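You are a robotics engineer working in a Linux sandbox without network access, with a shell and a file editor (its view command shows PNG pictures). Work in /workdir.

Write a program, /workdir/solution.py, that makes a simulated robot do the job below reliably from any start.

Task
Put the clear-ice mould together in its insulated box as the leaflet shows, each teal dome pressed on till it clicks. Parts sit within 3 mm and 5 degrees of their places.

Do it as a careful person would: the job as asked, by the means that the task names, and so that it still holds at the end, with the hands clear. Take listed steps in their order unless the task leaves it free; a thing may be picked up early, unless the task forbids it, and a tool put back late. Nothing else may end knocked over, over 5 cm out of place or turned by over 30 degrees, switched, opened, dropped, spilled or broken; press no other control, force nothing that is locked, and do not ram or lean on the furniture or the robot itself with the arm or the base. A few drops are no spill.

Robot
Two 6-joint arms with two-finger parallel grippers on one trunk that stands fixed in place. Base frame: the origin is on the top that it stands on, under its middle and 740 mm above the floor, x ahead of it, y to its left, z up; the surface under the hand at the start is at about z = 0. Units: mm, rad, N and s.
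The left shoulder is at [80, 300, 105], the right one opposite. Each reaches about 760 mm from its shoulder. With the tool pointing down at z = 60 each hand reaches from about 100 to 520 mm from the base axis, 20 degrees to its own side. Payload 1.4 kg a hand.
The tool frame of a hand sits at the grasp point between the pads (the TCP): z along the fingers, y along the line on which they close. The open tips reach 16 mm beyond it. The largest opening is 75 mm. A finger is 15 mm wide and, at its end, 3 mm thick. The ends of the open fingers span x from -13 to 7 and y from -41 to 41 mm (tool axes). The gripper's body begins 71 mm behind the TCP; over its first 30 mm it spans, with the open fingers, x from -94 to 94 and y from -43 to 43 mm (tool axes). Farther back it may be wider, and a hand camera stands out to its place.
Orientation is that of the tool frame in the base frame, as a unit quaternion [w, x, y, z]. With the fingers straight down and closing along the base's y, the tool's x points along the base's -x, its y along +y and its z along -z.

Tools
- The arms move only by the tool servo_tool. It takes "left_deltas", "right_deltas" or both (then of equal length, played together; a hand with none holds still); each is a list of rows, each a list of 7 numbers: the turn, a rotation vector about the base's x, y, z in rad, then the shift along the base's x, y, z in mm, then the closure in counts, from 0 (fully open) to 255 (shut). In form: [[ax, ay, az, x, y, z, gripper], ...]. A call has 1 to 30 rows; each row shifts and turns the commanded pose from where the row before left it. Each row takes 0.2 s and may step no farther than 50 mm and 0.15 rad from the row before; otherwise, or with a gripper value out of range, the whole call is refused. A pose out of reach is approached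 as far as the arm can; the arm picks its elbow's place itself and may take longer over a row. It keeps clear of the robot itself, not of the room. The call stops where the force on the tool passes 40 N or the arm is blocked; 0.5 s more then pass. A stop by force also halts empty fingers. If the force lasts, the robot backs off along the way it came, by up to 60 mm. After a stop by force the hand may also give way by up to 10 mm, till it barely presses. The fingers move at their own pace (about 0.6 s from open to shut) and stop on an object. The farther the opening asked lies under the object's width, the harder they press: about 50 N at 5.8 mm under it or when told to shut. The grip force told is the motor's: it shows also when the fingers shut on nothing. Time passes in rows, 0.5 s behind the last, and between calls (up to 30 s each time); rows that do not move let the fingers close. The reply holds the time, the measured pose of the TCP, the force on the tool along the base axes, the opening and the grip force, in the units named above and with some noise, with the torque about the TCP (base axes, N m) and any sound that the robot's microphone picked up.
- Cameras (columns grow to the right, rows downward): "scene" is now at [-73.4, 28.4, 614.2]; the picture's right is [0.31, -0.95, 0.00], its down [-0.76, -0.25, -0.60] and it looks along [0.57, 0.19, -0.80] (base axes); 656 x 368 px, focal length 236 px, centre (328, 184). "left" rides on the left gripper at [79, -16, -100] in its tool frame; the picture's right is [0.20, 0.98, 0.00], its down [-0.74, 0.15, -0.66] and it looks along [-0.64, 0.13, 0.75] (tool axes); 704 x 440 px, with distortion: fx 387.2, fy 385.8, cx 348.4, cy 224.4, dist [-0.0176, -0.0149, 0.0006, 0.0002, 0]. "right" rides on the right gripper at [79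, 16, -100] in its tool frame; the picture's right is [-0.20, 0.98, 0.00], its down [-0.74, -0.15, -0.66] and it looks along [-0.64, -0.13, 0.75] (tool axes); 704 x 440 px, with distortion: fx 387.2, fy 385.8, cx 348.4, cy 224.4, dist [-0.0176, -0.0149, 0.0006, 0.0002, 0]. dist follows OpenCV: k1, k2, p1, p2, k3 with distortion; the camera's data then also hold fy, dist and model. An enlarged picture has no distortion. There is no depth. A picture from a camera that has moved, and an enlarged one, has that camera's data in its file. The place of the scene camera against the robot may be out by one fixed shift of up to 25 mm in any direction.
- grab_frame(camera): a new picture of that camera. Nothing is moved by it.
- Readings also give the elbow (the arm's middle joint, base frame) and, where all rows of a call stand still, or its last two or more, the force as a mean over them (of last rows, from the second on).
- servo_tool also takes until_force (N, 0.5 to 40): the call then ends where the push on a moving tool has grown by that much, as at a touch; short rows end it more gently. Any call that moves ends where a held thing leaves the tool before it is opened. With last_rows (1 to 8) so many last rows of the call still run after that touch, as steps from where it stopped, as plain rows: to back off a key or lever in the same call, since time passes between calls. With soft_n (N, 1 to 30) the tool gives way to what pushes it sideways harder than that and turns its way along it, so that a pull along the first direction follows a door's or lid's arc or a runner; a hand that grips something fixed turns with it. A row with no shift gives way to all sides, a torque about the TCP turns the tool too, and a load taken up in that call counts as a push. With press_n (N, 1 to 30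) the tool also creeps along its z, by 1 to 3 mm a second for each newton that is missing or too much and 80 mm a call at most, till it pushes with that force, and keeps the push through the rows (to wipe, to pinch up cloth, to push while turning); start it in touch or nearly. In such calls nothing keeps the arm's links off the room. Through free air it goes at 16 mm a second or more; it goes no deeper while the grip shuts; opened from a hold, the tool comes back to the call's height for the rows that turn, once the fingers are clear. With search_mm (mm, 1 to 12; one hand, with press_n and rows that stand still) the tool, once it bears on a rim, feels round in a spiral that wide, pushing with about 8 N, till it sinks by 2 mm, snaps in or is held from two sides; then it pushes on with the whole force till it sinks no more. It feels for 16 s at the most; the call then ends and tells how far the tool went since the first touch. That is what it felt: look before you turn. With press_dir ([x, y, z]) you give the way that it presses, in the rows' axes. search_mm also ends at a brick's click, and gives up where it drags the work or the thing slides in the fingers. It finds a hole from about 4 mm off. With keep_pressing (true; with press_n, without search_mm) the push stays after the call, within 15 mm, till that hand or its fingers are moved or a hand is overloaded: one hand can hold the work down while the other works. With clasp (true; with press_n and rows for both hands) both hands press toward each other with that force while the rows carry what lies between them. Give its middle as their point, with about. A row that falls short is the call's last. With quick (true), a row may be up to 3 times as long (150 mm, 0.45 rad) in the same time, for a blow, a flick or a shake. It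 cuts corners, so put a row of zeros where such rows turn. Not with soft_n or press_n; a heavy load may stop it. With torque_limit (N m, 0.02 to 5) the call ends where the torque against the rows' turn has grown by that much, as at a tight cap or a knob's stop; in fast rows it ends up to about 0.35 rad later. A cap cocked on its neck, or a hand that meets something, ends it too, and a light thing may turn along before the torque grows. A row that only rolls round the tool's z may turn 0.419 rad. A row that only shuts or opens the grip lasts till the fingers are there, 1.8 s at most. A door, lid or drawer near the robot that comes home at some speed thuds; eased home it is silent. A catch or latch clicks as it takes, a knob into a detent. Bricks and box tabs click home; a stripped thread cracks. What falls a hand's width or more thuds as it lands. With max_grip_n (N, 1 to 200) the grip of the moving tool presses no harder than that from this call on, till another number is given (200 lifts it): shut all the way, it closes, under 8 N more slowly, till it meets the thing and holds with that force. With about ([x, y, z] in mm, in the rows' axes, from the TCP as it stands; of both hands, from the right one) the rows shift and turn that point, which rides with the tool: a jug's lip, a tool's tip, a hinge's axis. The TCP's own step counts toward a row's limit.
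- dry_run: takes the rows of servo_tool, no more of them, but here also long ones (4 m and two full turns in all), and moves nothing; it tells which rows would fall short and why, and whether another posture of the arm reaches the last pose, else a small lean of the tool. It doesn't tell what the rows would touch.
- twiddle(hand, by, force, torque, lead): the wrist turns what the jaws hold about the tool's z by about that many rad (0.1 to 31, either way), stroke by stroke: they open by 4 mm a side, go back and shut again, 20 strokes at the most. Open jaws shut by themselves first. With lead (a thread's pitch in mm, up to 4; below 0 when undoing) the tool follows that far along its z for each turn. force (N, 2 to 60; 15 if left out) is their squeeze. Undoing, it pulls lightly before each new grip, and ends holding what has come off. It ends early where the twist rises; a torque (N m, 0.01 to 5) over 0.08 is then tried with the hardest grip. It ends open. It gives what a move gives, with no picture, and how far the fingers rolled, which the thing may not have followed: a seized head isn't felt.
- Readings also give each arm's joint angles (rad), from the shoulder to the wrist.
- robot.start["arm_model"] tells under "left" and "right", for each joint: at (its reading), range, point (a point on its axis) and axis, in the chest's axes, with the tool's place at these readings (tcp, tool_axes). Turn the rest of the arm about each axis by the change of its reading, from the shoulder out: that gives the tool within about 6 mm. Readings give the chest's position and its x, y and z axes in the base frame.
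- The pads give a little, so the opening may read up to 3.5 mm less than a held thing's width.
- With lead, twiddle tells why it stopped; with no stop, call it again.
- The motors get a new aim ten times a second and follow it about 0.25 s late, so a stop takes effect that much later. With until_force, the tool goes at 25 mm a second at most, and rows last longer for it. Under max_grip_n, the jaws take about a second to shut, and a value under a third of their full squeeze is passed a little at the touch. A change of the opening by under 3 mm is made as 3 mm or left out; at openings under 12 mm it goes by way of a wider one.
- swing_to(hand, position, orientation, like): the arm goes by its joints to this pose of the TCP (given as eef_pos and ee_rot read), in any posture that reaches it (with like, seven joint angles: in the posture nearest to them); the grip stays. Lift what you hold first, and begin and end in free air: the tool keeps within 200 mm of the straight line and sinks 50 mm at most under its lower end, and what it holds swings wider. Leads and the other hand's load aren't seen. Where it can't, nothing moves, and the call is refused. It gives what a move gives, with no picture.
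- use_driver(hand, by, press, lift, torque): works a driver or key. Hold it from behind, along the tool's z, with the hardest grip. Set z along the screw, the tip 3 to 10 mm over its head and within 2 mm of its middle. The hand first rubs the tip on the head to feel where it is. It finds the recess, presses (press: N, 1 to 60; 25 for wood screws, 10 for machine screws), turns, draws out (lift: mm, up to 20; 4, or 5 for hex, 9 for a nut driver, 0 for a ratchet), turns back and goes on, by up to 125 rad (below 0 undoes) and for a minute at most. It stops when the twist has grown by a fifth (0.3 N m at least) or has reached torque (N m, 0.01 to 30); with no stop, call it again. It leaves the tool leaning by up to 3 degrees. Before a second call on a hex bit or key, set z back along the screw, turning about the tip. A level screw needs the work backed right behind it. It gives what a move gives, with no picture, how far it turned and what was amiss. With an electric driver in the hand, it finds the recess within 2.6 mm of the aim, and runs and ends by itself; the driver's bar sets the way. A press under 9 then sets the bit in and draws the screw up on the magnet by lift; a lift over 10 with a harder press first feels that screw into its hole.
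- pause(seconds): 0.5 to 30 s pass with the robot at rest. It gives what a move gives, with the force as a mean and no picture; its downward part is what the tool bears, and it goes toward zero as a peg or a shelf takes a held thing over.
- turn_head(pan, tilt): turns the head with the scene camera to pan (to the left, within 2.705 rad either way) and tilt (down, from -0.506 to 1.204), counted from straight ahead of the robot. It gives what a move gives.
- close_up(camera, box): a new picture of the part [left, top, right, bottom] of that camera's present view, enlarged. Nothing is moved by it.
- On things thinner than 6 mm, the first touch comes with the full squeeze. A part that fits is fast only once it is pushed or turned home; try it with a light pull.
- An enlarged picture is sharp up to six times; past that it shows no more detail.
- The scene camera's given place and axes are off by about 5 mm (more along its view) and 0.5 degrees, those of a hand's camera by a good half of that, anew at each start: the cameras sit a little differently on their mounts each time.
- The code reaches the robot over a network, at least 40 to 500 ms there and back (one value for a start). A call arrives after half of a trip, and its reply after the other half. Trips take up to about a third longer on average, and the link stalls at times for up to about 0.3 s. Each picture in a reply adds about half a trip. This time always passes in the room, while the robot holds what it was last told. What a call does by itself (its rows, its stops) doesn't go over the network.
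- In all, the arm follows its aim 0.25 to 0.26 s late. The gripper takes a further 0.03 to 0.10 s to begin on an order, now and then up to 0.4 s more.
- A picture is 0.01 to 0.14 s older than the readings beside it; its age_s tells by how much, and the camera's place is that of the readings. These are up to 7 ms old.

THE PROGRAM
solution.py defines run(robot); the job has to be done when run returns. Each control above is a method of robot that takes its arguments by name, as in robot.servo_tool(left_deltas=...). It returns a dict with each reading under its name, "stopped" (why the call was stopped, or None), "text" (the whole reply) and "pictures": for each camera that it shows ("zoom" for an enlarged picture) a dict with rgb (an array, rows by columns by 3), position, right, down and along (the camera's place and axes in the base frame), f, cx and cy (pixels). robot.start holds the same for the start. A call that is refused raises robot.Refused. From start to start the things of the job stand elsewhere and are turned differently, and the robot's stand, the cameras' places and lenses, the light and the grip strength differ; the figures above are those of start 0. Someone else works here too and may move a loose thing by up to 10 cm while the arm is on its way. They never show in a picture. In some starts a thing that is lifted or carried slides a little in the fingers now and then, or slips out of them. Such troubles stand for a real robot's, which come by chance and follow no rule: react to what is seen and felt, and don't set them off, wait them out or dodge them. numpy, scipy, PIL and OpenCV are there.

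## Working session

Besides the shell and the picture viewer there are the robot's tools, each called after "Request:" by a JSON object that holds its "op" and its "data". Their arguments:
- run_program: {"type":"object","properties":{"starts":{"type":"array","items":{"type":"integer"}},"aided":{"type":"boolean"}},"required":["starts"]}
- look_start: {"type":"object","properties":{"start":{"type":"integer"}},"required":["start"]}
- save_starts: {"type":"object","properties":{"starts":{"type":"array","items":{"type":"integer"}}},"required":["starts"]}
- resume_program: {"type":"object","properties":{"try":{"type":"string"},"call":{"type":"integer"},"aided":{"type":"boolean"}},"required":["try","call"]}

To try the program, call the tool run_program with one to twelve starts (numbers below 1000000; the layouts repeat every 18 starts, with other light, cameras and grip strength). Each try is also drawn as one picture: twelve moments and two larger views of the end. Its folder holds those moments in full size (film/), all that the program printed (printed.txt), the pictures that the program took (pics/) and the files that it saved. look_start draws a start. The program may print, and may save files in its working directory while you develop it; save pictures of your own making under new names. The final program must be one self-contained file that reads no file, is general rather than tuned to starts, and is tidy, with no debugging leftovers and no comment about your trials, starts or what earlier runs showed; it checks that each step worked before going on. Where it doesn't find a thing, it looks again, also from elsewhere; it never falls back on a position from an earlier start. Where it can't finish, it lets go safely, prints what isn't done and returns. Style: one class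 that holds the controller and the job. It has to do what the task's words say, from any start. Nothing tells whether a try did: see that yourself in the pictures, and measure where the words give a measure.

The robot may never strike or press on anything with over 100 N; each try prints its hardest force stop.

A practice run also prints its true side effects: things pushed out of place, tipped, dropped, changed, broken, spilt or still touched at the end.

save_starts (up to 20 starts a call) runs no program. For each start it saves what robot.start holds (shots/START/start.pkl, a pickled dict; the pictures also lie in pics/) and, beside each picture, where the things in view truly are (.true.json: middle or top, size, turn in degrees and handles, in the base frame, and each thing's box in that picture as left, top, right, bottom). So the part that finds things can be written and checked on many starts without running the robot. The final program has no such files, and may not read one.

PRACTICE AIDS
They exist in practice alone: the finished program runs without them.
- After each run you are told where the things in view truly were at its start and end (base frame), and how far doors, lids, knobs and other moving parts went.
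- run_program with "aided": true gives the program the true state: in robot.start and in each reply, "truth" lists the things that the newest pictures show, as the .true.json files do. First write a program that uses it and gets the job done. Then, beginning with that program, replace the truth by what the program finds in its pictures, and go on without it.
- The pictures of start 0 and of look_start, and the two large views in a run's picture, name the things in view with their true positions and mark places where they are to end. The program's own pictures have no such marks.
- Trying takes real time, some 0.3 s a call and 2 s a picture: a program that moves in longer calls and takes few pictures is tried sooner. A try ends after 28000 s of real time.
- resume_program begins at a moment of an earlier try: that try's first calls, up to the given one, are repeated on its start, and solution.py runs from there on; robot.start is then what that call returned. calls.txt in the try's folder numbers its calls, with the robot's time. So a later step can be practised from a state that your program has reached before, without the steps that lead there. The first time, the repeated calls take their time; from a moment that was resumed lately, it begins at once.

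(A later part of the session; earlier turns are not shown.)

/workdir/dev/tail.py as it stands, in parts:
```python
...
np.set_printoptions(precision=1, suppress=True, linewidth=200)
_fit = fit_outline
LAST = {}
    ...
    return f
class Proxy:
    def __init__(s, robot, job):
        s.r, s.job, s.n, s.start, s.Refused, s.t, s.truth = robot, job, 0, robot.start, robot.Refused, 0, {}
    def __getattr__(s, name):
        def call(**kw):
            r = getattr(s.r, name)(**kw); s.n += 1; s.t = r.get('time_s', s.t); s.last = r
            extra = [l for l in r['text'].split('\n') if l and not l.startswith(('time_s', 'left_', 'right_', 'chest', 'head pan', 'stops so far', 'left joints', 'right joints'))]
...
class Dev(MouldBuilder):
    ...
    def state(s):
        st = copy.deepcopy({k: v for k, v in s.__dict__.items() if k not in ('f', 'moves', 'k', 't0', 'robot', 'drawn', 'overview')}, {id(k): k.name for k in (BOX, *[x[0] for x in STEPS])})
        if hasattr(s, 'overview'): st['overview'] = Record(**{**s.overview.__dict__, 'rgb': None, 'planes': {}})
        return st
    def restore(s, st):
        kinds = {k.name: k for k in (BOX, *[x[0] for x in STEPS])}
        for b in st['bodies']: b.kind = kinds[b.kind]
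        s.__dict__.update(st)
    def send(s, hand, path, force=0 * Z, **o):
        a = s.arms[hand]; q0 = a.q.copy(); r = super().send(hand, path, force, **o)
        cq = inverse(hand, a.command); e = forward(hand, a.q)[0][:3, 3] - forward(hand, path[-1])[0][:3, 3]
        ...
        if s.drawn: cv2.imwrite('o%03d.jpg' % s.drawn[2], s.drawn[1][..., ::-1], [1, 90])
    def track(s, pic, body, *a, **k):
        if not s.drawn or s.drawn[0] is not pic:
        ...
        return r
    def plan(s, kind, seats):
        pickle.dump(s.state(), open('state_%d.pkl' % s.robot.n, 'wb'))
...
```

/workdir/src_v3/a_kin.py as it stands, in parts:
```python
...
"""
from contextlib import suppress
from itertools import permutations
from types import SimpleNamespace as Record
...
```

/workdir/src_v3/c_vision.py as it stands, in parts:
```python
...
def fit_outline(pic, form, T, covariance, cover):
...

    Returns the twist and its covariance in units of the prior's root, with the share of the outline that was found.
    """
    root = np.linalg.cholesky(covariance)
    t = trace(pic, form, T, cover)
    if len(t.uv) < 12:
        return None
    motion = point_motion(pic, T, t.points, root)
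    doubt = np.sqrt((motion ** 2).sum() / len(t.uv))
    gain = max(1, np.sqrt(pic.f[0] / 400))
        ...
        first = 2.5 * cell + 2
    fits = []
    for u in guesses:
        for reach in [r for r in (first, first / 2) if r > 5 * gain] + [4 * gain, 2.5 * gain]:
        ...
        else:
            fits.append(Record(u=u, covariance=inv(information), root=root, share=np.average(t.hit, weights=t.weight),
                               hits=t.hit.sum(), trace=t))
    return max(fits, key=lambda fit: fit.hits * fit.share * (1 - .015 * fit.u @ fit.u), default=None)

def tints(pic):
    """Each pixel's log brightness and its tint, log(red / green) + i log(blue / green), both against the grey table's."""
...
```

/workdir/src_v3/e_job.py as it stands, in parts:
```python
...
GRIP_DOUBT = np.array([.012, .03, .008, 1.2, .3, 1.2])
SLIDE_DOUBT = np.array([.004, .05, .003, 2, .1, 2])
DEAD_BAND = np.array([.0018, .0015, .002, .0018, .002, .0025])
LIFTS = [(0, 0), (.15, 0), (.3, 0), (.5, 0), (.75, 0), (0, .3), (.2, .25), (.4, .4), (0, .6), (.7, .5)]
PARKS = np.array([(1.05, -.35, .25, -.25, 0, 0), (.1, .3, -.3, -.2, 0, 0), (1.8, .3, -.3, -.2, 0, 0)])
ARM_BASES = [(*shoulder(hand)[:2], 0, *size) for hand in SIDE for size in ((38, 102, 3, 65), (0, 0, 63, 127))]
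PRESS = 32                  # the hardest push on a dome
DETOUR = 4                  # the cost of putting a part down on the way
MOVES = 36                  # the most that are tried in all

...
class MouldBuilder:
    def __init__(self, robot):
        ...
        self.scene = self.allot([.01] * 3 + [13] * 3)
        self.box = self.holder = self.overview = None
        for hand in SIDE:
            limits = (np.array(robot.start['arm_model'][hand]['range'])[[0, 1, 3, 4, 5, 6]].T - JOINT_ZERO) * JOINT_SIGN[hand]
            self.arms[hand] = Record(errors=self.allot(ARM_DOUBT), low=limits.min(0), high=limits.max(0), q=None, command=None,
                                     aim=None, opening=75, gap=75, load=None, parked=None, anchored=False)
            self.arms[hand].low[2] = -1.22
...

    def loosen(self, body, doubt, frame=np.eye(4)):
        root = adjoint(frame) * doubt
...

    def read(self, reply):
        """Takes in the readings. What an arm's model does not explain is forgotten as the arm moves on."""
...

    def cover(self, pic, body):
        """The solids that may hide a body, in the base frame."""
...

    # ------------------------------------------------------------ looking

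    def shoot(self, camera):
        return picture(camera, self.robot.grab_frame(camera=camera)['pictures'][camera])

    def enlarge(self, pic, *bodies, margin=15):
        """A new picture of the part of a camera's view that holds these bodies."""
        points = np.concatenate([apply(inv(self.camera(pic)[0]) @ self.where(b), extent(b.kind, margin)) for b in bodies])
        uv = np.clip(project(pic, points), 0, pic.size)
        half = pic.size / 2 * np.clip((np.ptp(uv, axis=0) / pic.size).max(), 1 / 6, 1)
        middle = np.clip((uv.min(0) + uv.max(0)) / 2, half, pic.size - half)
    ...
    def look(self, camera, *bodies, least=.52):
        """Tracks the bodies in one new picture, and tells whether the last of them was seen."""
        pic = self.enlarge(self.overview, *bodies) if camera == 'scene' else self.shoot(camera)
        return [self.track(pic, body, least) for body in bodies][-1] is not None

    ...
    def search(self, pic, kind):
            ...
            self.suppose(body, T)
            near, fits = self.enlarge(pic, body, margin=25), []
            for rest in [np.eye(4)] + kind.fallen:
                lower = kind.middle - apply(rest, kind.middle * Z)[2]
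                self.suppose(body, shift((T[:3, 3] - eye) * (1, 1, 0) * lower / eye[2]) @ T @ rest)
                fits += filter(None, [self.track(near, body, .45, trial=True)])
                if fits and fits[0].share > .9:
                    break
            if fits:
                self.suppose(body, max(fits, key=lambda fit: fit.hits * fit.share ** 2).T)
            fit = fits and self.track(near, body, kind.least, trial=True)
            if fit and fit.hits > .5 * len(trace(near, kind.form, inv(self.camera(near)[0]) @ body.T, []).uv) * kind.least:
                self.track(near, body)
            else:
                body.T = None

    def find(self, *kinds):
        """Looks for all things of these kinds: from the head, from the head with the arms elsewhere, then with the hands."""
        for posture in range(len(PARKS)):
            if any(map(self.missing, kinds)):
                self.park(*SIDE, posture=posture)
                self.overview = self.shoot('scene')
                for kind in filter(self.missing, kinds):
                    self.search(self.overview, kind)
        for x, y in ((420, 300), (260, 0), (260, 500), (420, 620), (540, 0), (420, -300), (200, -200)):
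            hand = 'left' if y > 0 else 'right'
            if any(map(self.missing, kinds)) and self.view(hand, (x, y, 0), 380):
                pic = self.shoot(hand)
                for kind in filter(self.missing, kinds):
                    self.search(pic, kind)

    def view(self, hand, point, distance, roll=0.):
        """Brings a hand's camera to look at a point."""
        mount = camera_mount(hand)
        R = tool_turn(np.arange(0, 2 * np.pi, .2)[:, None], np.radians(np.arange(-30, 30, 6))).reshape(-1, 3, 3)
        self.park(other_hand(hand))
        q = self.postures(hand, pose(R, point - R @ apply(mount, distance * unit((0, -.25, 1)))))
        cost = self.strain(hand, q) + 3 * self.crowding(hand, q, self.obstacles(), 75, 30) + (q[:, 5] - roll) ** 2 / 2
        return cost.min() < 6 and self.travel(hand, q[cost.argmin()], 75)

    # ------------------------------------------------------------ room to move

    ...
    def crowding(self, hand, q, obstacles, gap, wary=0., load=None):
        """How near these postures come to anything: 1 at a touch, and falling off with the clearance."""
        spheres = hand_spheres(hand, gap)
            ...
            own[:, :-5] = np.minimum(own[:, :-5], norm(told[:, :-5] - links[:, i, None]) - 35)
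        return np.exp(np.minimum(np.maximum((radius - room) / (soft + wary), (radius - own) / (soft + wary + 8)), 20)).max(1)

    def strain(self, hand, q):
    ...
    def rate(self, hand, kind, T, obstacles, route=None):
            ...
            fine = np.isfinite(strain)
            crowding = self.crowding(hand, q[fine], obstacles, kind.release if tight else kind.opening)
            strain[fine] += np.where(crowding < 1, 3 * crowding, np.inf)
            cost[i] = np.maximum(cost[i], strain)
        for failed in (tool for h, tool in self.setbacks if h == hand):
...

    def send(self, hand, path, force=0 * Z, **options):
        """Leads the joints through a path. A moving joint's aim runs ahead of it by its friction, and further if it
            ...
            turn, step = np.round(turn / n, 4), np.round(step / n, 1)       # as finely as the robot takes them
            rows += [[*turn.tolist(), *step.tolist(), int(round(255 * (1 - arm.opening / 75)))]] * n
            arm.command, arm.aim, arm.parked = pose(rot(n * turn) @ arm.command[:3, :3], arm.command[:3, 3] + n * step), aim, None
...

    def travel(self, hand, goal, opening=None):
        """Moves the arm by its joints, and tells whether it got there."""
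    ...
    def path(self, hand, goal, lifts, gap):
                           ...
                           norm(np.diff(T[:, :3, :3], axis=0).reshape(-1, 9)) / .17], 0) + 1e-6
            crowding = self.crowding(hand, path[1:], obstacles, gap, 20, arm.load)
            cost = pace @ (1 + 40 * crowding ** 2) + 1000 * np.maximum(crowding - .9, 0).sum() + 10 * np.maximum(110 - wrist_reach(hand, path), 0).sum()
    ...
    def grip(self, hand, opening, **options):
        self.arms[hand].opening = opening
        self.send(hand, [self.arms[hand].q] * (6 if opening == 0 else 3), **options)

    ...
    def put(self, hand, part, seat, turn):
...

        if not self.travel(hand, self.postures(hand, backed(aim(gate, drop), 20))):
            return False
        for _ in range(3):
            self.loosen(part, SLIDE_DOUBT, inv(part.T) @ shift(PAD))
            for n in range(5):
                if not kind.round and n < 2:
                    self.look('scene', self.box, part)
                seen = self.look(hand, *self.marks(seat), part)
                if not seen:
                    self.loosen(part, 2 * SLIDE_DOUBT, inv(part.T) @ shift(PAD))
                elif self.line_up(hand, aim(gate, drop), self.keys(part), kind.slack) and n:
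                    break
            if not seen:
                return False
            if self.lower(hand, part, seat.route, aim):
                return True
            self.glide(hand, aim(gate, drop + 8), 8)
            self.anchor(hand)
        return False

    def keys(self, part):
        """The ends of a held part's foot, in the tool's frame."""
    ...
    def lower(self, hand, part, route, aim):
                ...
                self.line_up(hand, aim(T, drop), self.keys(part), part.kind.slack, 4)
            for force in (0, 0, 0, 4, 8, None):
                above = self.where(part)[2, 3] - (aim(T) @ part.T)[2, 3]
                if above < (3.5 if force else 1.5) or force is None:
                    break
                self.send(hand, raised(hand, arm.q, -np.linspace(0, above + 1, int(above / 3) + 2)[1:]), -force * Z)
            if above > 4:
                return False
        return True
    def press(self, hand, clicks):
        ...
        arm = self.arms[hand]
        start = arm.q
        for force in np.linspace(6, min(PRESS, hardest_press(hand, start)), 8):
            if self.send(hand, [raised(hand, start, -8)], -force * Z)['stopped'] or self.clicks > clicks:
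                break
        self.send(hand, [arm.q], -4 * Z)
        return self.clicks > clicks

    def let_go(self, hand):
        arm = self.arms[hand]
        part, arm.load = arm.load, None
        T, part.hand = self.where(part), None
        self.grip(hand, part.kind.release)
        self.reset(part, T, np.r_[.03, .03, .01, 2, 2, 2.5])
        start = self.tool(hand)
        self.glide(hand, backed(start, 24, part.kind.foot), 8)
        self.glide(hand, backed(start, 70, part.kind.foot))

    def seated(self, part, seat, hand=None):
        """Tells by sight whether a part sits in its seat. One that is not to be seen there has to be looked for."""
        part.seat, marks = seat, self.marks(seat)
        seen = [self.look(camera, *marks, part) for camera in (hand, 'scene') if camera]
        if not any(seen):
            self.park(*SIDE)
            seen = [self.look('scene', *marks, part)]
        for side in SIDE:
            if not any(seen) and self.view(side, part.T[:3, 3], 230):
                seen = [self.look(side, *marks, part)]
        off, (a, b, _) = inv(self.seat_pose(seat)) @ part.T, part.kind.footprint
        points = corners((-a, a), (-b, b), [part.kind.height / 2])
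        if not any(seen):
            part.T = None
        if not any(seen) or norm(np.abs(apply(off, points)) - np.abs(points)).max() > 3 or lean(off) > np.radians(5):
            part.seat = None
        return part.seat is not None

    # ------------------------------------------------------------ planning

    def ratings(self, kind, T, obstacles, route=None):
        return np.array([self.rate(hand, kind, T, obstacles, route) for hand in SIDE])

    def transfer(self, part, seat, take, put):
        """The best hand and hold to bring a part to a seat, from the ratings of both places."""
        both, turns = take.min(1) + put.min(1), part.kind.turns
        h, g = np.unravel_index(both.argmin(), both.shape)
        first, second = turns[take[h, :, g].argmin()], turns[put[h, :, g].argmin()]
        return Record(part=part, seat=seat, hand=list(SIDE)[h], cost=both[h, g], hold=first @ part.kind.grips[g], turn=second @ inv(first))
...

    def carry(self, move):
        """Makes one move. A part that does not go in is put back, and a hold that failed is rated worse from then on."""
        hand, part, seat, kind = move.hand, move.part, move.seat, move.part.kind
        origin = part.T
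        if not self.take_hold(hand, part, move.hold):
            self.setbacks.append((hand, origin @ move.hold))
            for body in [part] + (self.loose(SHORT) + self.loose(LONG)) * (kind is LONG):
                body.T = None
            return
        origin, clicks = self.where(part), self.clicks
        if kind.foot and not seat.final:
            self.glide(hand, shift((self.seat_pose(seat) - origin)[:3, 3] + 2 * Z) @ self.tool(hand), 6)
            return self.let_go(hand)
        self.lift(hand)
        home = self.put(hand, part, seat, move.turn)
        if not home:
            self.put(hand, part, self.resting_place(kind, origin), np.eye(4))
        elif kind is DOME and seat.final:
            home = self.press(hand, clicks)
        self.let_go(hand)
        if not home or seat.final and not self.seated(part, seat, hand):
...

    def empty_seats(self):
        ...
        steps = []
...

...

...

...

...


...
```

```bash
cd /workdir/dev; cat > e1.py <<'E'
from ed import *
sub(A,"from contextlib import suppress\n","import time\nfrom contextlib import suppress\n")
sub(J,"""SLIDE_DOUBT = np.array([.004, .05, .003, 2, .1, 2])
""","""SLIDE_DOUBT = np.array([.004, .05, .003, 2, .1, 2])
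UNSEATED_DOUBT = np.array([.04, .04, .02, 4, 4, 4])
NUDGE_DOUBT = np.array([0, 0, .002, .4, .4, 0])
""")
sub(J,"MOVES = 36 ","MOVES = 30 ")
sub(J,"""        self.box = self.holder = self.overview = None
""","""        self.box = self.holder = None
        self.overviews, self.known, self.clutter = {}, [], np.full((1, 1, 1), 1e3)
""")
cut(J,"    def loosen(self","    def read(self",'''    def riders(self, body):
        return [body] + [rider for other in self.bodies if other.seat and other.seat.on is body for rider in self.riders(other)]

    def loosen(self, body, doubt, frame=np.eye(4)):
        """Adds to the doubt about a body's pose. What rides on it moves with it."""
        root = np.zeros((len(self.x), 6))
        for rider in self.riders(body):
            root[rider.index] = adjoint(inv(rider.T) @ body.T @ frame) * doubt
        self.P += root @ root.T

    def reset(self, body, T, doubt, frame=np.eye(4)):
        body.T, self.P[body.index], self.P[:, body.index] = T, 0, 0
        self.loosen(body, doubt, frame)

    def attach(self, part, seat):
        """Takes a part to lie in a seat, within its play."""
        part.T, part.seat = self.seat_pose(seat), seat
        carried = adjoint(inv(part.T) @ seat.on.T)
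        self.P[part.index] = carried @ self.P[seat.on.index]
        self.P[:, part.index] = self.P[:, seat.on.index] @ carried.T
        self.loosen(part, part.kind.play)

    def unsettle(self):
        """After a touch, the box may have been nudged and its parts shifted within their play."""
        self.loosen(self.box, NUDGE_DOUBT)
        for part in self.riders(self.box)[1:]:
            self.attach(part, part.seat)

''')
cut(J,"    def cover(self","    # ------------------------------------------------------------ looking",'''    def arm_solids(self, camera):
        """What hides things from a camera of the arms, in the base frame."""
        solids = []
        for hand, arm in self.arms.items():
            solids += moved(self.tool(hand), gripper_solids(arm.gap))
            if hand != camera:
                solids += moved(self.tool(hand), [block((30, 110), (-40, 40), (-135, -88)), block((-85, 0), (-40, 40), (-200, -100))])
                centres = link_spheres(forward(hand, arm.q)[1])
                solids += [hull(np.concatenate([c + corners(*[(-32, 32)] * 3) for c in centres[[i, j]]])) for i, j in ((0, 3), (3, 7), (7, 8))]
        return solids

    def cover(self, pic, body):
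        """The solids that may hide a body, in the base frame."""
        solids = [s for other in self.bodies if other is not body and other.T is not None
                  and norm(self.where(other)[:3, 3] - self.where(body)[:3, 3]) < 300
                  for s in moved(self.where(other), other.kind.form.solids)]
        if body.kind.foot and not body.hand and body.seat is None:
            solids += moved(body.T, [block((-130, 130), (-90, 90), (-6, 14.5))])
        return solids + self.arm_solids(pic.camera)

    def fit(self, pic, body):
        """Fits a body to a picture, and leaves the filter as it is."""
        camera, J = self.camera(pic)
        T = self.where(body)
        H = adjoint(inv(T)) @ ((self.tool_slopes(body.hand) if body.hand else 0) - J)
        if body.index:
            H[:, body.index] += np.eye(6)
        noise = adjoint(inv(T) @ pose(camera[:3, :3], T[:3, 3])) * PICTURE_DOUBT
        cover = moved(inv(camera), self.cover(pic, body)) if body.index else []
        fit = fit_outline(pic, body.kind.form, inv(camera) @ T, H @ self.P @ H.T + noise @ noise.T, cover)
        if fit.share:
            fit.gain = self.P @ H.T @ inv(fit.root).T
            fit.T = T @ twist(fit.gain[body.index] @ fit.u) if body.index else T
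        return fit

    def take_in(self, fit):
        self.x += fit.gain @ fit.u
        self.P -= fit.gain @ (np.eye(6) - fit.covariance) @ fit.gain.T
        for body in self.bodies:
            if body.T is not None:
                body.T = body.T @ twist(self.x[body.index])
            self.x[body.index] = 0

    def track(self, pic, body, least=.52):
        """Takes in what a picture shows of a body, and tells whether it was seen. If much of its outline is missing,
        it may have slid or been pushed, so it is tried farther off."""
        fit = self.fit(pic, body)
        if body.index and fit.share < .75 and fit.points > 25:
            before = self.P.copy()
            if body.hand:
                self.loosen(body, 3 * SLIDE_DOUBT, inv(body.T) @ shift(PAD))
            elif body.seat:
                self.loosen(body, UNSEATED_DOUBT)
            else:
                self.loosen(body, on_table(body, *body.kind.sought) / 2, level(body.T))
            wide = self.fit(pic, body)
            if wide.share > max(.65, fit.share + .15) and wide.hits > 1.2 * fit.hits:
                fit = wide
            else:
                self.P = before
        if fit.share >= least:
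            self.take_in(fit)
        return fit.share >= least

''')
cut(J,"    def shoot(self","    def enlarge(self",'''    def shoot(self, camera):
        """A new picture. The wait lets the arm come to rest, as a picture is older than its readings."""
        time.sleep(.2)
        reply = self.robot.grab_frame(camera=camera)
        self.read(reply)
        return picture(camera, reply['pictures'][camera])

''')
sub(J,"pic = self.enlarge(self.overview, *bodies) if camera","pic = self.enlarge(self.overviews['start'], *bodies) if camera")
sub(J,"for body in bodies][-1] is not None","for body in bodies][-1]")
cut(J,"            near, fits = self.enlarge","    def view(self",'''            near, fits = self.enlarge(pic, body, margin=25), []
            for rest in [np.eye(4)] + kind.fallen:
                lower = kind.middle - apply(rest, kind.middle * Z)[2]
                self.suppose(body, shift((T[:3, 3] - eye) * (1, 1, 0) * lower / eye[2]) @ T @ rest)
                fits.append(self.fit(near, body))
                if fits[0].share > .9:
                    break
            fit = max(fits, key=lambda fit: fit.hits * fit.share ** 2)
            if fit.share > .45:
                self.suppose(body, fit.T)
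                fit = self.fit(near, body)
            whole = len(trace(near, kind.form, inv(self.camera(near)[0]) @ body.T, []).uv)
            if fit.share > kind.least and fit.hits > kind.least * whole / 2:
                self.take_in(fit)
                self.known.append(hull(apply(body.T, extent(kind, 12))))
            else:
                body.T = None

    def find(self, *kinds, postures=len(PARKS), spots=SPOTS):
        """Looks for all things of these kinds: from the head, from the head with the arms elsewhere, then with the hands."""
        known = len(self.known)
        for posture in range(postures):
            if any(map(self.missing, kinds)):
                self.park(*SIDE, posture=posture)
                self.keep_overview(posture, self.shoot('scene'))
                for kind in filter(self.missing, kinds):
                    self.search(self.overviews[posture], kind)
        for x, y in spots:
            hand = 'left' if y > 0 else 'right'
            if any(map(self.missing, kinds)) and self.view(hand, (x, y, 0), 380):
                pic = self.shoot(hand)
                for kind in filter(self.missing, kinds):
                    self.search(pic, kind)
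        if len(self.known) > known:
            self.map_clutter()

    def keep_overview(self, name, pic):
        self.overviews[name], pic.arms = pic, self.arm_solids('scene')

    def map_clutter(self):
        """Maps what else lies on the table: whatever the overviews show that is neither table, arm nor part."""
        states = [carve(pic, self.camera(pic)[0], pic.arms + self.known) for pic in self.overviews.values()]
        self.clutter = distance_field(np.max(states, 0))

''')
sub(J,"ARM_BASES = [","SPOTS = [(420, 300), (260, 0), (260, 500), (420, 620), (540, 0), (420, -300), (200, -200)]      # where the hands look for things\nARM_BASES = [")
sub(J,"3 * self.crowding(hand, q, self.obstacles(), 75, 30) +","3 * self.crowding(hand, q, self.obstacles(), 75, 30).max(0) +")
sub(J,'''"""How near these postures come to anything: 1 at a touch, and falling off with the clearance."""''','''"""How near these postures come to what is known, and to the clutter: 1 at a touch, and falling off with the clearance."""''')
sub(J,"""        return np.exp(np.minimum(np.maximum((radius - room) / (soft + wary), (radius - own) / (soft + wary + 8)), 20)).max(1)
""","""        clutter = ndimage.map_coordinates(self.clutter, np.moveaxis(true - VOXELS[0, 0, 0], -1, 0) / CELL, order=1, mode='nearest')
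        depth = np.array([np.maximum((radius - room) / (soft + wary), (radius - own) / (soft + wary + 8)),
                          (radius - clutter) / (soft + wary + 8)]).max(2)
        return np.exp(np.minimum(depth, 0)) + np.maximum(depth, 0)
""")
sub(J,"""            crowding = self.crowding(hand, q[fine], obstacles, kind.release if tight else kind.opening)
            strain[fine] += np.where(crowding < 1, 3 * crowding, np.inf)
""","""            crowding, clutter = self.crowding(hand, q[fine], obstacles, kind.release if tight else kind.opening)
            strain[fine] += np.where(crowding < 1, 3 * crowding, np.inf) + 4.5 * clutter
""")
sub(J,"crowding = self.crowding(hand, path[1:], obstacles, gap, 20, arm.load)","crowding = self.crowding(hand, path[1:], obstacles, gap, 20, arm.load).max(0)")
# moving
cut(J,"            rows += [[*turn.tolist()","    def travel(self",'''            rows += [[*turn.tolist(), *step.tolist()]] * n
            arm.command, arm.aim, arm.parked = pose(rot(n * turn) @ arm.command[:3, :3], arm.command[:3, 3] + n * step), aim, None
        return self.play(hand, rows)

    def play(self, hand, rows, **options):
        """Plays rows of turns and shifts, and tells whether they all ran."""
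        arm = self.arms[hand]
        rows = [row + [int(round(255 * (1 - arm.opening / 75)))] for row in rows]
        for i in range(0, len(rows), 30):
            reply = self.robot.servo_tool(**{hand + '_deltas': rows[i:i + 30]}, **options)
            self.read(reply)
            self.clicks += 'snap' in reply['text'] or 'click' in reply['text']
            if reply['stopped'] or 'out of reach' in reply['text']:
                arm.command, arm.aim, arm.anchored = forward(hand, arm.q)[0], arm.q, False
                break
        if arm.load and arm.gap < max(arm.load.kind.width - 6, 1.5):
            raise InterruptedError(f'the {arm.load.kind.name} has slipped out')
        return not reply['stopped']

    def glide(self, hand, goal, step=15.):
        """Moves the tool along a straight line."""
        start = self.tool(hand)
        turn, way = rotvec(goal @ inv(start)), goal[:3, 3] - start[:3, 3]
        n = int(max(norm(way) / step, norm(turn) / step * 200, np.abs(self.postures(hand, goal) - self.arms[hand].q).max() / .06)) + 1
        s = np.arange(1, n + 1)[:, None] / n
        self.send(hand, self.postures(hand, pose(rot(s * turn) @ start[:3, :3], start[:3, 3] + s * way)))

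''')
sub(J,"def send(self, hand, path, force=0 * Z, **options):","def send(self, hand, path, force=0 * Z):")
sub(J,"self.send(hand, [self.arms[hand].q] * (6 if opening == 0 else 3), **options)","self.play(hand, [[0.] * 6] * (7 if opening == 0 else 3), **options)")
sub(J,"""            if self.send(hand, [raised(hand, start, -8)], -force * Z)['stopped'] or self.clicks > clicks:""","""            if not self.send(hand, [raised(hand, start, -8)], -force * Z) or self.clicks > clicks:""")
cut(J,"        if not self.travel(hand, self.postures(hand, backed(aim(gate, drop), 20))):","    def keys(self",'''        if not self.travel(hand, self.postures(hand, backed(aim(gate, drop), 20))):
            return False
        clicks = self.clicks
        for _ in range(3):
            self.loosen(part, SLIDE_DOUBT, inv(part.T) @ shift(PAD))
            for n in range(5):
                if not kind.round and n < 2:
                    self.look('scene', self.box, part)
                self.look(hand, *self.marks(seat), part)
                if self.line_up(hand, aim(gate, drop), self.keys(part), kind.slack) and n:
                    break
            if self.lower(hand, part, seat.route, aim) or kind is DOME and self.clicks > clicks:
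                return True
            self.glide(hand, aim(gate, drop + 8), 8)
            self.anchor(hand)
            self.unsettle()
        return False

''')
sub(J,"for force in (0, 0, 0, 4, 8, None):","for force in (0, 0, 4, 8, None):")
sub(J,"if above < (3.5 if force else 1.5) or force is None:","if above < (part.kind.fall - .5 if force else 1.5) or force is None:")
sub(J,"            if above > 4:\n","            if above > part.kind.fall:\n")
sub(J,"""        start = arm.q
        for force in np.linspace(6, min(PRESS, hardest_press(hand, start)), 8):
            if not self.send(hand, [raised(hand, start, -8)], -force * Z) or self.clicks > clicks:
                break
""","""        start = arm.q
        for force in np.linspace(6, min(PRESS, hardest_press(hand, start)), 8):
            if self.clicks > clicks or not self.send(hand, [raised(hand, start, -8)], -force * Z):
                break
""")
cut(J,"    def let_go(self","    # ------------------------------------------------------------ planning",'''    def let_go(self, hand):
        """Takes the push off the held part, opens the fingers and draws back."""
        arm = self.arms[hand]
        part, arm.load = arm.load, None
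        T, part.hand = self.where(part), None
        self.reset(part, T, np.r_[.03, .03, .01, 2, 2, 2.5])
        self.send(hand, [arm.q])
        self.grip(hand, part.kind.release)
        start = self.tool(hand)
        self.glide(hand, backed(start, 24, part.kind.foot), 8)
        self.glide(hand, backed(start, 70, part.kind.foot))

    def in_place(self, part):
        off, (a, b, _) = inv(self.seat_pose(part.seat)) @ part.T, part.kind.footprint
        points = corners((-a, a), (-b, b), [part.kind.height / 2])
        return norm(apply(off, points) - points).max() < 3 and lean(off) < np.radians(5)

    def seated(self, part, seat, hand=None):
        """Tells by sight whether a part sits in its seat: with the hand that has put it there and from the head, and in
        doubt with each hand again. One that is not to be seen there has to be looked for."""
        part.seat, last = seat, None
        for cameras in ([hand, 'scene'] if hand else ['scene'], ['left'], ['right']):
            self.unsettle()
            seen = False
            for camera in cameras:
                if camera == 'scene':
                    self.park(*SIDE)
                if 'scene' in cameras or self.view(camera, part.T[:3, 3], 230):
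                    seen |= self.look(camera, *self.marks(seat), part, least=.6)
            if seen and self.in_place(part):
                return True
            last = part.T if seen else last
        part.T = part.seat = None
        if last is not None:
            self.reset(part, last, UNSEATED_DOUBT / 2)
        return False

''')
cut(J,"    def carry(self","    def empty_seats(self",'''    def carry(self, move):
        """Makes one move. A part that does not go in is put back, and a hold that failed is rated worse from then on."""
        hand, part, seat, kind = move.hand, move.part, move.seat, move.part.kind
        origin = part.T
        if not self.take_hold(hand, part, move.hold):
            self.setbacks.append((hand, origin @ move.hold))
            for body in [part] + (self.loose(SHORT) + self.loose(LONG)) * (kind is LONG):
                body.T = None
            if self.in_box(origin) and seat.final:
                self.check(move)
            return
        origin, clicks = self.where(part), self.clicks
        if kind.foot and not seat.final:
            self.glide(hand, shift((self.seat_pose(seat) - origin)[:3, 3] + 2 * Z) @ self.tool(hand), 6)
            return self.let_go(hand)
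        self.lift(hand)
        home = self.put(hand, part, seat, move.turn)
        if not home:
            self.put(hand, part, self.resting_place(kind, origin), np.eye(4))
        clicked = home and kind is DOME and seat.final and self.press(hand, clicks)
        self.let_go(hand)
        if clicked:
            part.seat = seat
        elif seat.final and (home or self.in_box(origin)):
            self.check(move)
        if seat.final and not part.seat:
            self.setbacks.append((hand, self.seat_pose(seat) @ move.turn @ move.hold))

    def check(self, move):
        """Looks whether the part of a move sits in its seat. A dome that has not clicked still counts as loose."""
        if self.seated(move.part, move.seat, move.hand) and move.part.kind is DOME:
            move.part.seat = None

''')
sub(J,"""        for hand in SIDE:
            self.calibrate_camera(picture(hand, self.robot.start['pictures'][hand]))
""","""        for hand in SIDE:
            self.calibrate_camera(picture(hand, self.robot.start['pictures'][hand]))
        self.keep_overview('start', picture('scene', self.robot.start['pictures']['scene']))
""")
sub(J,"        self.find(SHORT, LONG, DECK, CUP, DOME, VENT)\n","        self.find(SHORT, LONG, DECK, CUP, DOME, VENT, spots=())\n")
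cut(J,"    def inspect(self","    def run(self",'''    def inspect(self):
        """With the hands clear, checks that the vents, which lie loosely on top of it all, are still in their places."""
        for part in self.riders(self.box):
            if part.kind is VENT:
                self.seated(part, part.seat)

    def next_move(self, kind, seats):
        """With the arms parked, finds the parts of a kind, chooses a move and sights its seat from the head."""
        kinds = [SHORT] * (kind is LONG) + [kind]
        self.find(*kinds, postures=1, spots=())
        if not self.loose(kind):
            self.find(*kinds)
        if not self.loose(kind):
            raise RuntimeError(f'a {kind.name} was not found')
        self.park(*SIDE)
        move = self.plan(kind, seats)
        self.unsettle()
        self.look('scene', *self.marks(move.seat))
        return move

    def assemble(self):
        for _ in range(MOVES):
            if not self.empty_seats():
                self.inspect()
            if not self.empty_seats():
                return
            move = self.next_move(*self.empty_seats()[0])
            try:
                self.carry(move)
            except InterruptedError:
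                move.part.T = move.part.hand = self.arms[move.hand].load = None
                self.glide(move.hand, backed(self.tool(move.hand), 60, True))
                if move.seat.final:
                    self.check(move)
        raise RuntimeError('too many moves have failed')

''')
# vision: a fit is always returned
cut(C,"    root = np.linalg.cholesky(covariance)","    motion = point_motion",'''    root = np.linalg.cholesky(covariance)
    t = trace(pic, form, T, cover)
    fits = [Record(share=0, hits=0, points=len(t.uv), u=np.zeros(6))]
    if len(t.uv) < 12:
        return fits[0]
''')
sub(C,"    fits = []\n    for u in guesses:","    for u in guesses:")
cut(C,"        else:\n            fits.append(Record(u=u","def tints",'''        if len(t.uv) >= 12 and t.hit.sum() >= 16 and u @ u < 30:
            fits.append(Record(share=np.average(t.hit, weights=t.weight), hits=t.hit.sum(), points=len(t.uv), u=u,
                               covariance=inv(information), root=root, trace=t))
    return max(fits, key=lambda fit: fit.hits * fit.share * (1 - .015 * fit.u @ fit.u))


''')
sub(C,"Returns the twist and its covariance in units of the prior's root, with the share of the outline that was found.","Returns the share of the outline that was found and, if any was, the twist and its covariance in units of the prior's root.")
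E
python3 e1.py && python3 -c "import lib"; grep -n "overview\b" ../src/e_job.py; sed -n '/^def fit_outline/,/^def tints/p' ../src/c_vision.py
```

```text
295:                self.keep_overview(posture, self.shoot('scene'))
307:    def keep_overview(self, name, pic):
748:        self.keep_overview('start', picture('scene', self.robot.start['pictures']['scene']))
def fit_outline(pic, form, T, covariance, cover):
    """Fits the pose T of a shape in the camera to the picture. The prior is the covariance of a twist of the shape.

    Returns the share of the outline that was found and, if any was, the twist and its covariance in units of the prior's root.
    """
    root = np.linalg.cholesky(covariance)
    t = trace(pic, form, T, cover)
    fits = [Record(share=0, hits=0, points=len(t.uv), u=np.zeros(6))]
    if len(t.uv) < 12:
        return fits[0]
    motion = point_motion(pic, T, t.points, root)
    doubt = np.sqrt((motion ** 2).sum() / len(t.uv))
    gain = max(1, np.sqrt(pic.f[0] / 400))
    guesses, first = [np.zeros(6)], 3 * doubt + 3
    if doubt > 2.5:
        guesses, cell = coarse_guesses(pic, t, motion, 3)
        first = 2.5 * cell + 2
    for u in guesses:
        for reach in [r for r in (first, first / 2) if r > 5 * gain] + [4 * gain, 2.5 * gain]:
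            t = trace(pic, form, T @ twist(root @ u), cover)
            if len(t.uv) < 12:
                break
            find_edges(pic, t, reach)
            for soft in reach * np.array([.6, .45, .3, .2, .1]) * (reach > 3 * gain):
                error, weight, J = misfit(pic, t, T @ twist(root @ u), soft)
                J, weight = J @ root, weight * min(.3, 50 / len(weight))
                information = np.eye(6) + J.T @ (weight[:, None] * J)
                u = u - np.linalg.solve(information, u + J.T @ (weight * error))
        if len(t.uv) >= 12 and t.hit.sum() >= 16 and u @ u < 30:
            fits.append(Record(share=np.average(t.hit, weights=t.weight), hits=t.hit.sum(), points=len(t.uv), u=u,
                               covariance=inv(information), root=root, trace=t))
    return max(fits, key=lambda fit: fit.hits * fit.share * (1 - .015 * fit.u @ fit.u))


def tints(pic):
```

```bash
cd /workdir/dev; cat > e2.py <<'E'
from ed import *
sub(J,"        part.seat, last = seat, None\n","        self.attach(part, seat)\n        last = None\n")
cut(T,"_fit = fit_outline","class Proxy","import warnings; warnings.simplefilter('ignore')\n")
sub(T,"            r = getattr(s.r, name)(**kw)","            if s.n > LIMIT and not s.over:\n                s.over = True; raise RuntimeError('dev call limit')\n            r = getattr(s.r, name)(**kw)")
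sub(T,"class Proxy:\n","LIMIT = 900\nclass Proxy:\n    over = False\n")
cut(T,"        st = copy.deepcopy(","    def restore",'''        st = copy.deepcopy({k: v for k, v in s.__dict__.items() if k not in ('f', 'moves', 'k', 't0', 'robot', 'drawn', 'overviews', 'clutter', 'fits')}, {id(k): k.name for k in (BOX, *[x[0] for x in STEPS])})
        st['overviews'] = {k: Record(**{**v.__dict__, 'rgb': None, 'planes': {}, 'arms': []}) for k, v in s.overviews.items() if k == 'start'}
        return st
''')
sub(T,"        s.__dict__.update(st)\n","        s.__dict__.update(st); s.clutter = np.full((1, 1, 1), 1e3); s.map_clutter = lambda: None\n")
cut(T,"    def track(s, pic","    def plan(s",'''    def save(s, pic, body):
        if not s.drawn or s.drawn[0] is not pic:
            s.flush(); s.k += 1; s.drawn = (pic, pic.rgb.copy(), s.k)
            cv2.imwrite('p%03d.png' % s.k, pic.rgb[..., ::-1])
        if body.index and not os.path.exists('s%03d_%d.pkl' % (s.k, body.index.start)):
            pickle.dump((s.state(), Record(**{**pic.__dict__, 'rgb': None, 'planes': {}}), [b is body for b in s.bodies].index(True)), open('s%03d_%d.pkl' % (s.k, body.index.start), 'wb'))
    def mark(s, f, r):
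        for p, h in zip(f.trace.uv, f.trace.hit): cv2.circle(s.drawn[1], tuple(np.round(p).astype(int).tolist()), 1, ((0, 255, 0) if r else (255, 255, 0)) if h else (255, 0, 0), 1)
    fits = None
    def fit(s, pic, body):
        s.save(pic, body); f = super().fit(pic, body)
        if s.fits is None: s.note('  o%03d' % s.k, pic.camera, body.kind.name, 'trial %.2f hits %d of %d' % (f.share, f.hits, f.points), brief(f.T) if f.share else '')
        else: s.fits.append(f)
        return f
    def take_in(s, f):
        if s.fits is None: s.note('  FOUND', brief(f.T)); s.mark(f, True)
        else: f.taken = True
        super().take_in(f)
    def track(s, pic, body, *a, **k):
        s.fits = []; r = super().track(pic, body, *a, **k); fits, s.fits = s.fits, None
        f = next((g for g in fits if hasattr(g, 'taken')), fits[0])
        if f.share: s.mark(f, r)
        name = getattr(body.kind, 'name', 'fingers')
        s.note('  o%03d' % s.k, pic.camera, name, 'held' if body.hand else '', ('OK' if f is fits[0] else 'WIDE') if r else 'FAIL', '/'.join('%.2f' % g.share for g in fits), '%d of %d' % (f.hits, f.points), 'u2 %.1f d %s %s' % (f.u @ f.u, np.degrees(f.root @ f.u)[:3], (f.root @ f.u)[3:]) if f.share else '', brief(s.where(body)) if r and body.index else '')
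        return r
    def map_clutter(s):
        super().map_clutter(); np.save('clutter%d.npy' % s.robot.n, s.clutter.astype(np.float16))
    def grip(s, hand, opening, **o):
        z = s.tool(hand)[2, 3]; super().grip(hand, opening, **o); s.note('    grip', opening, 'gap', s.arms[hand].gap, 'dz %.1f' % (s.tool(hand)[2, 3] - z))
''')
sub(T,"def send(s, hand, path, force=0 * Z, **o):","def send(s, hand, path, force=0 * Z):")
sub(T,"super().send(hand, path, force, **o)","super().send(hand, path, force)")
E
python3 e2.py; cd ..; python3 dev/mk.py "stop=long baffle"; grep -n "def seated" -A4 dev/tail.py
```

```text
86:    def seated(s, part, seat, hand=None):
87-        r = super().seated(part, seat, hand); o = part.T is not None and inv(s.seat_pose(seat)) @ part.T
88-        s.note('SEATED' if hand else 'INSPECT', r, '(%.1f %.1f %.1f|%.1f)' % (*o[:3, 3], np.degrees(lean(o))) if part.T is not None else 'unseen')
89-        return r
90-    def carry(s, m):
```

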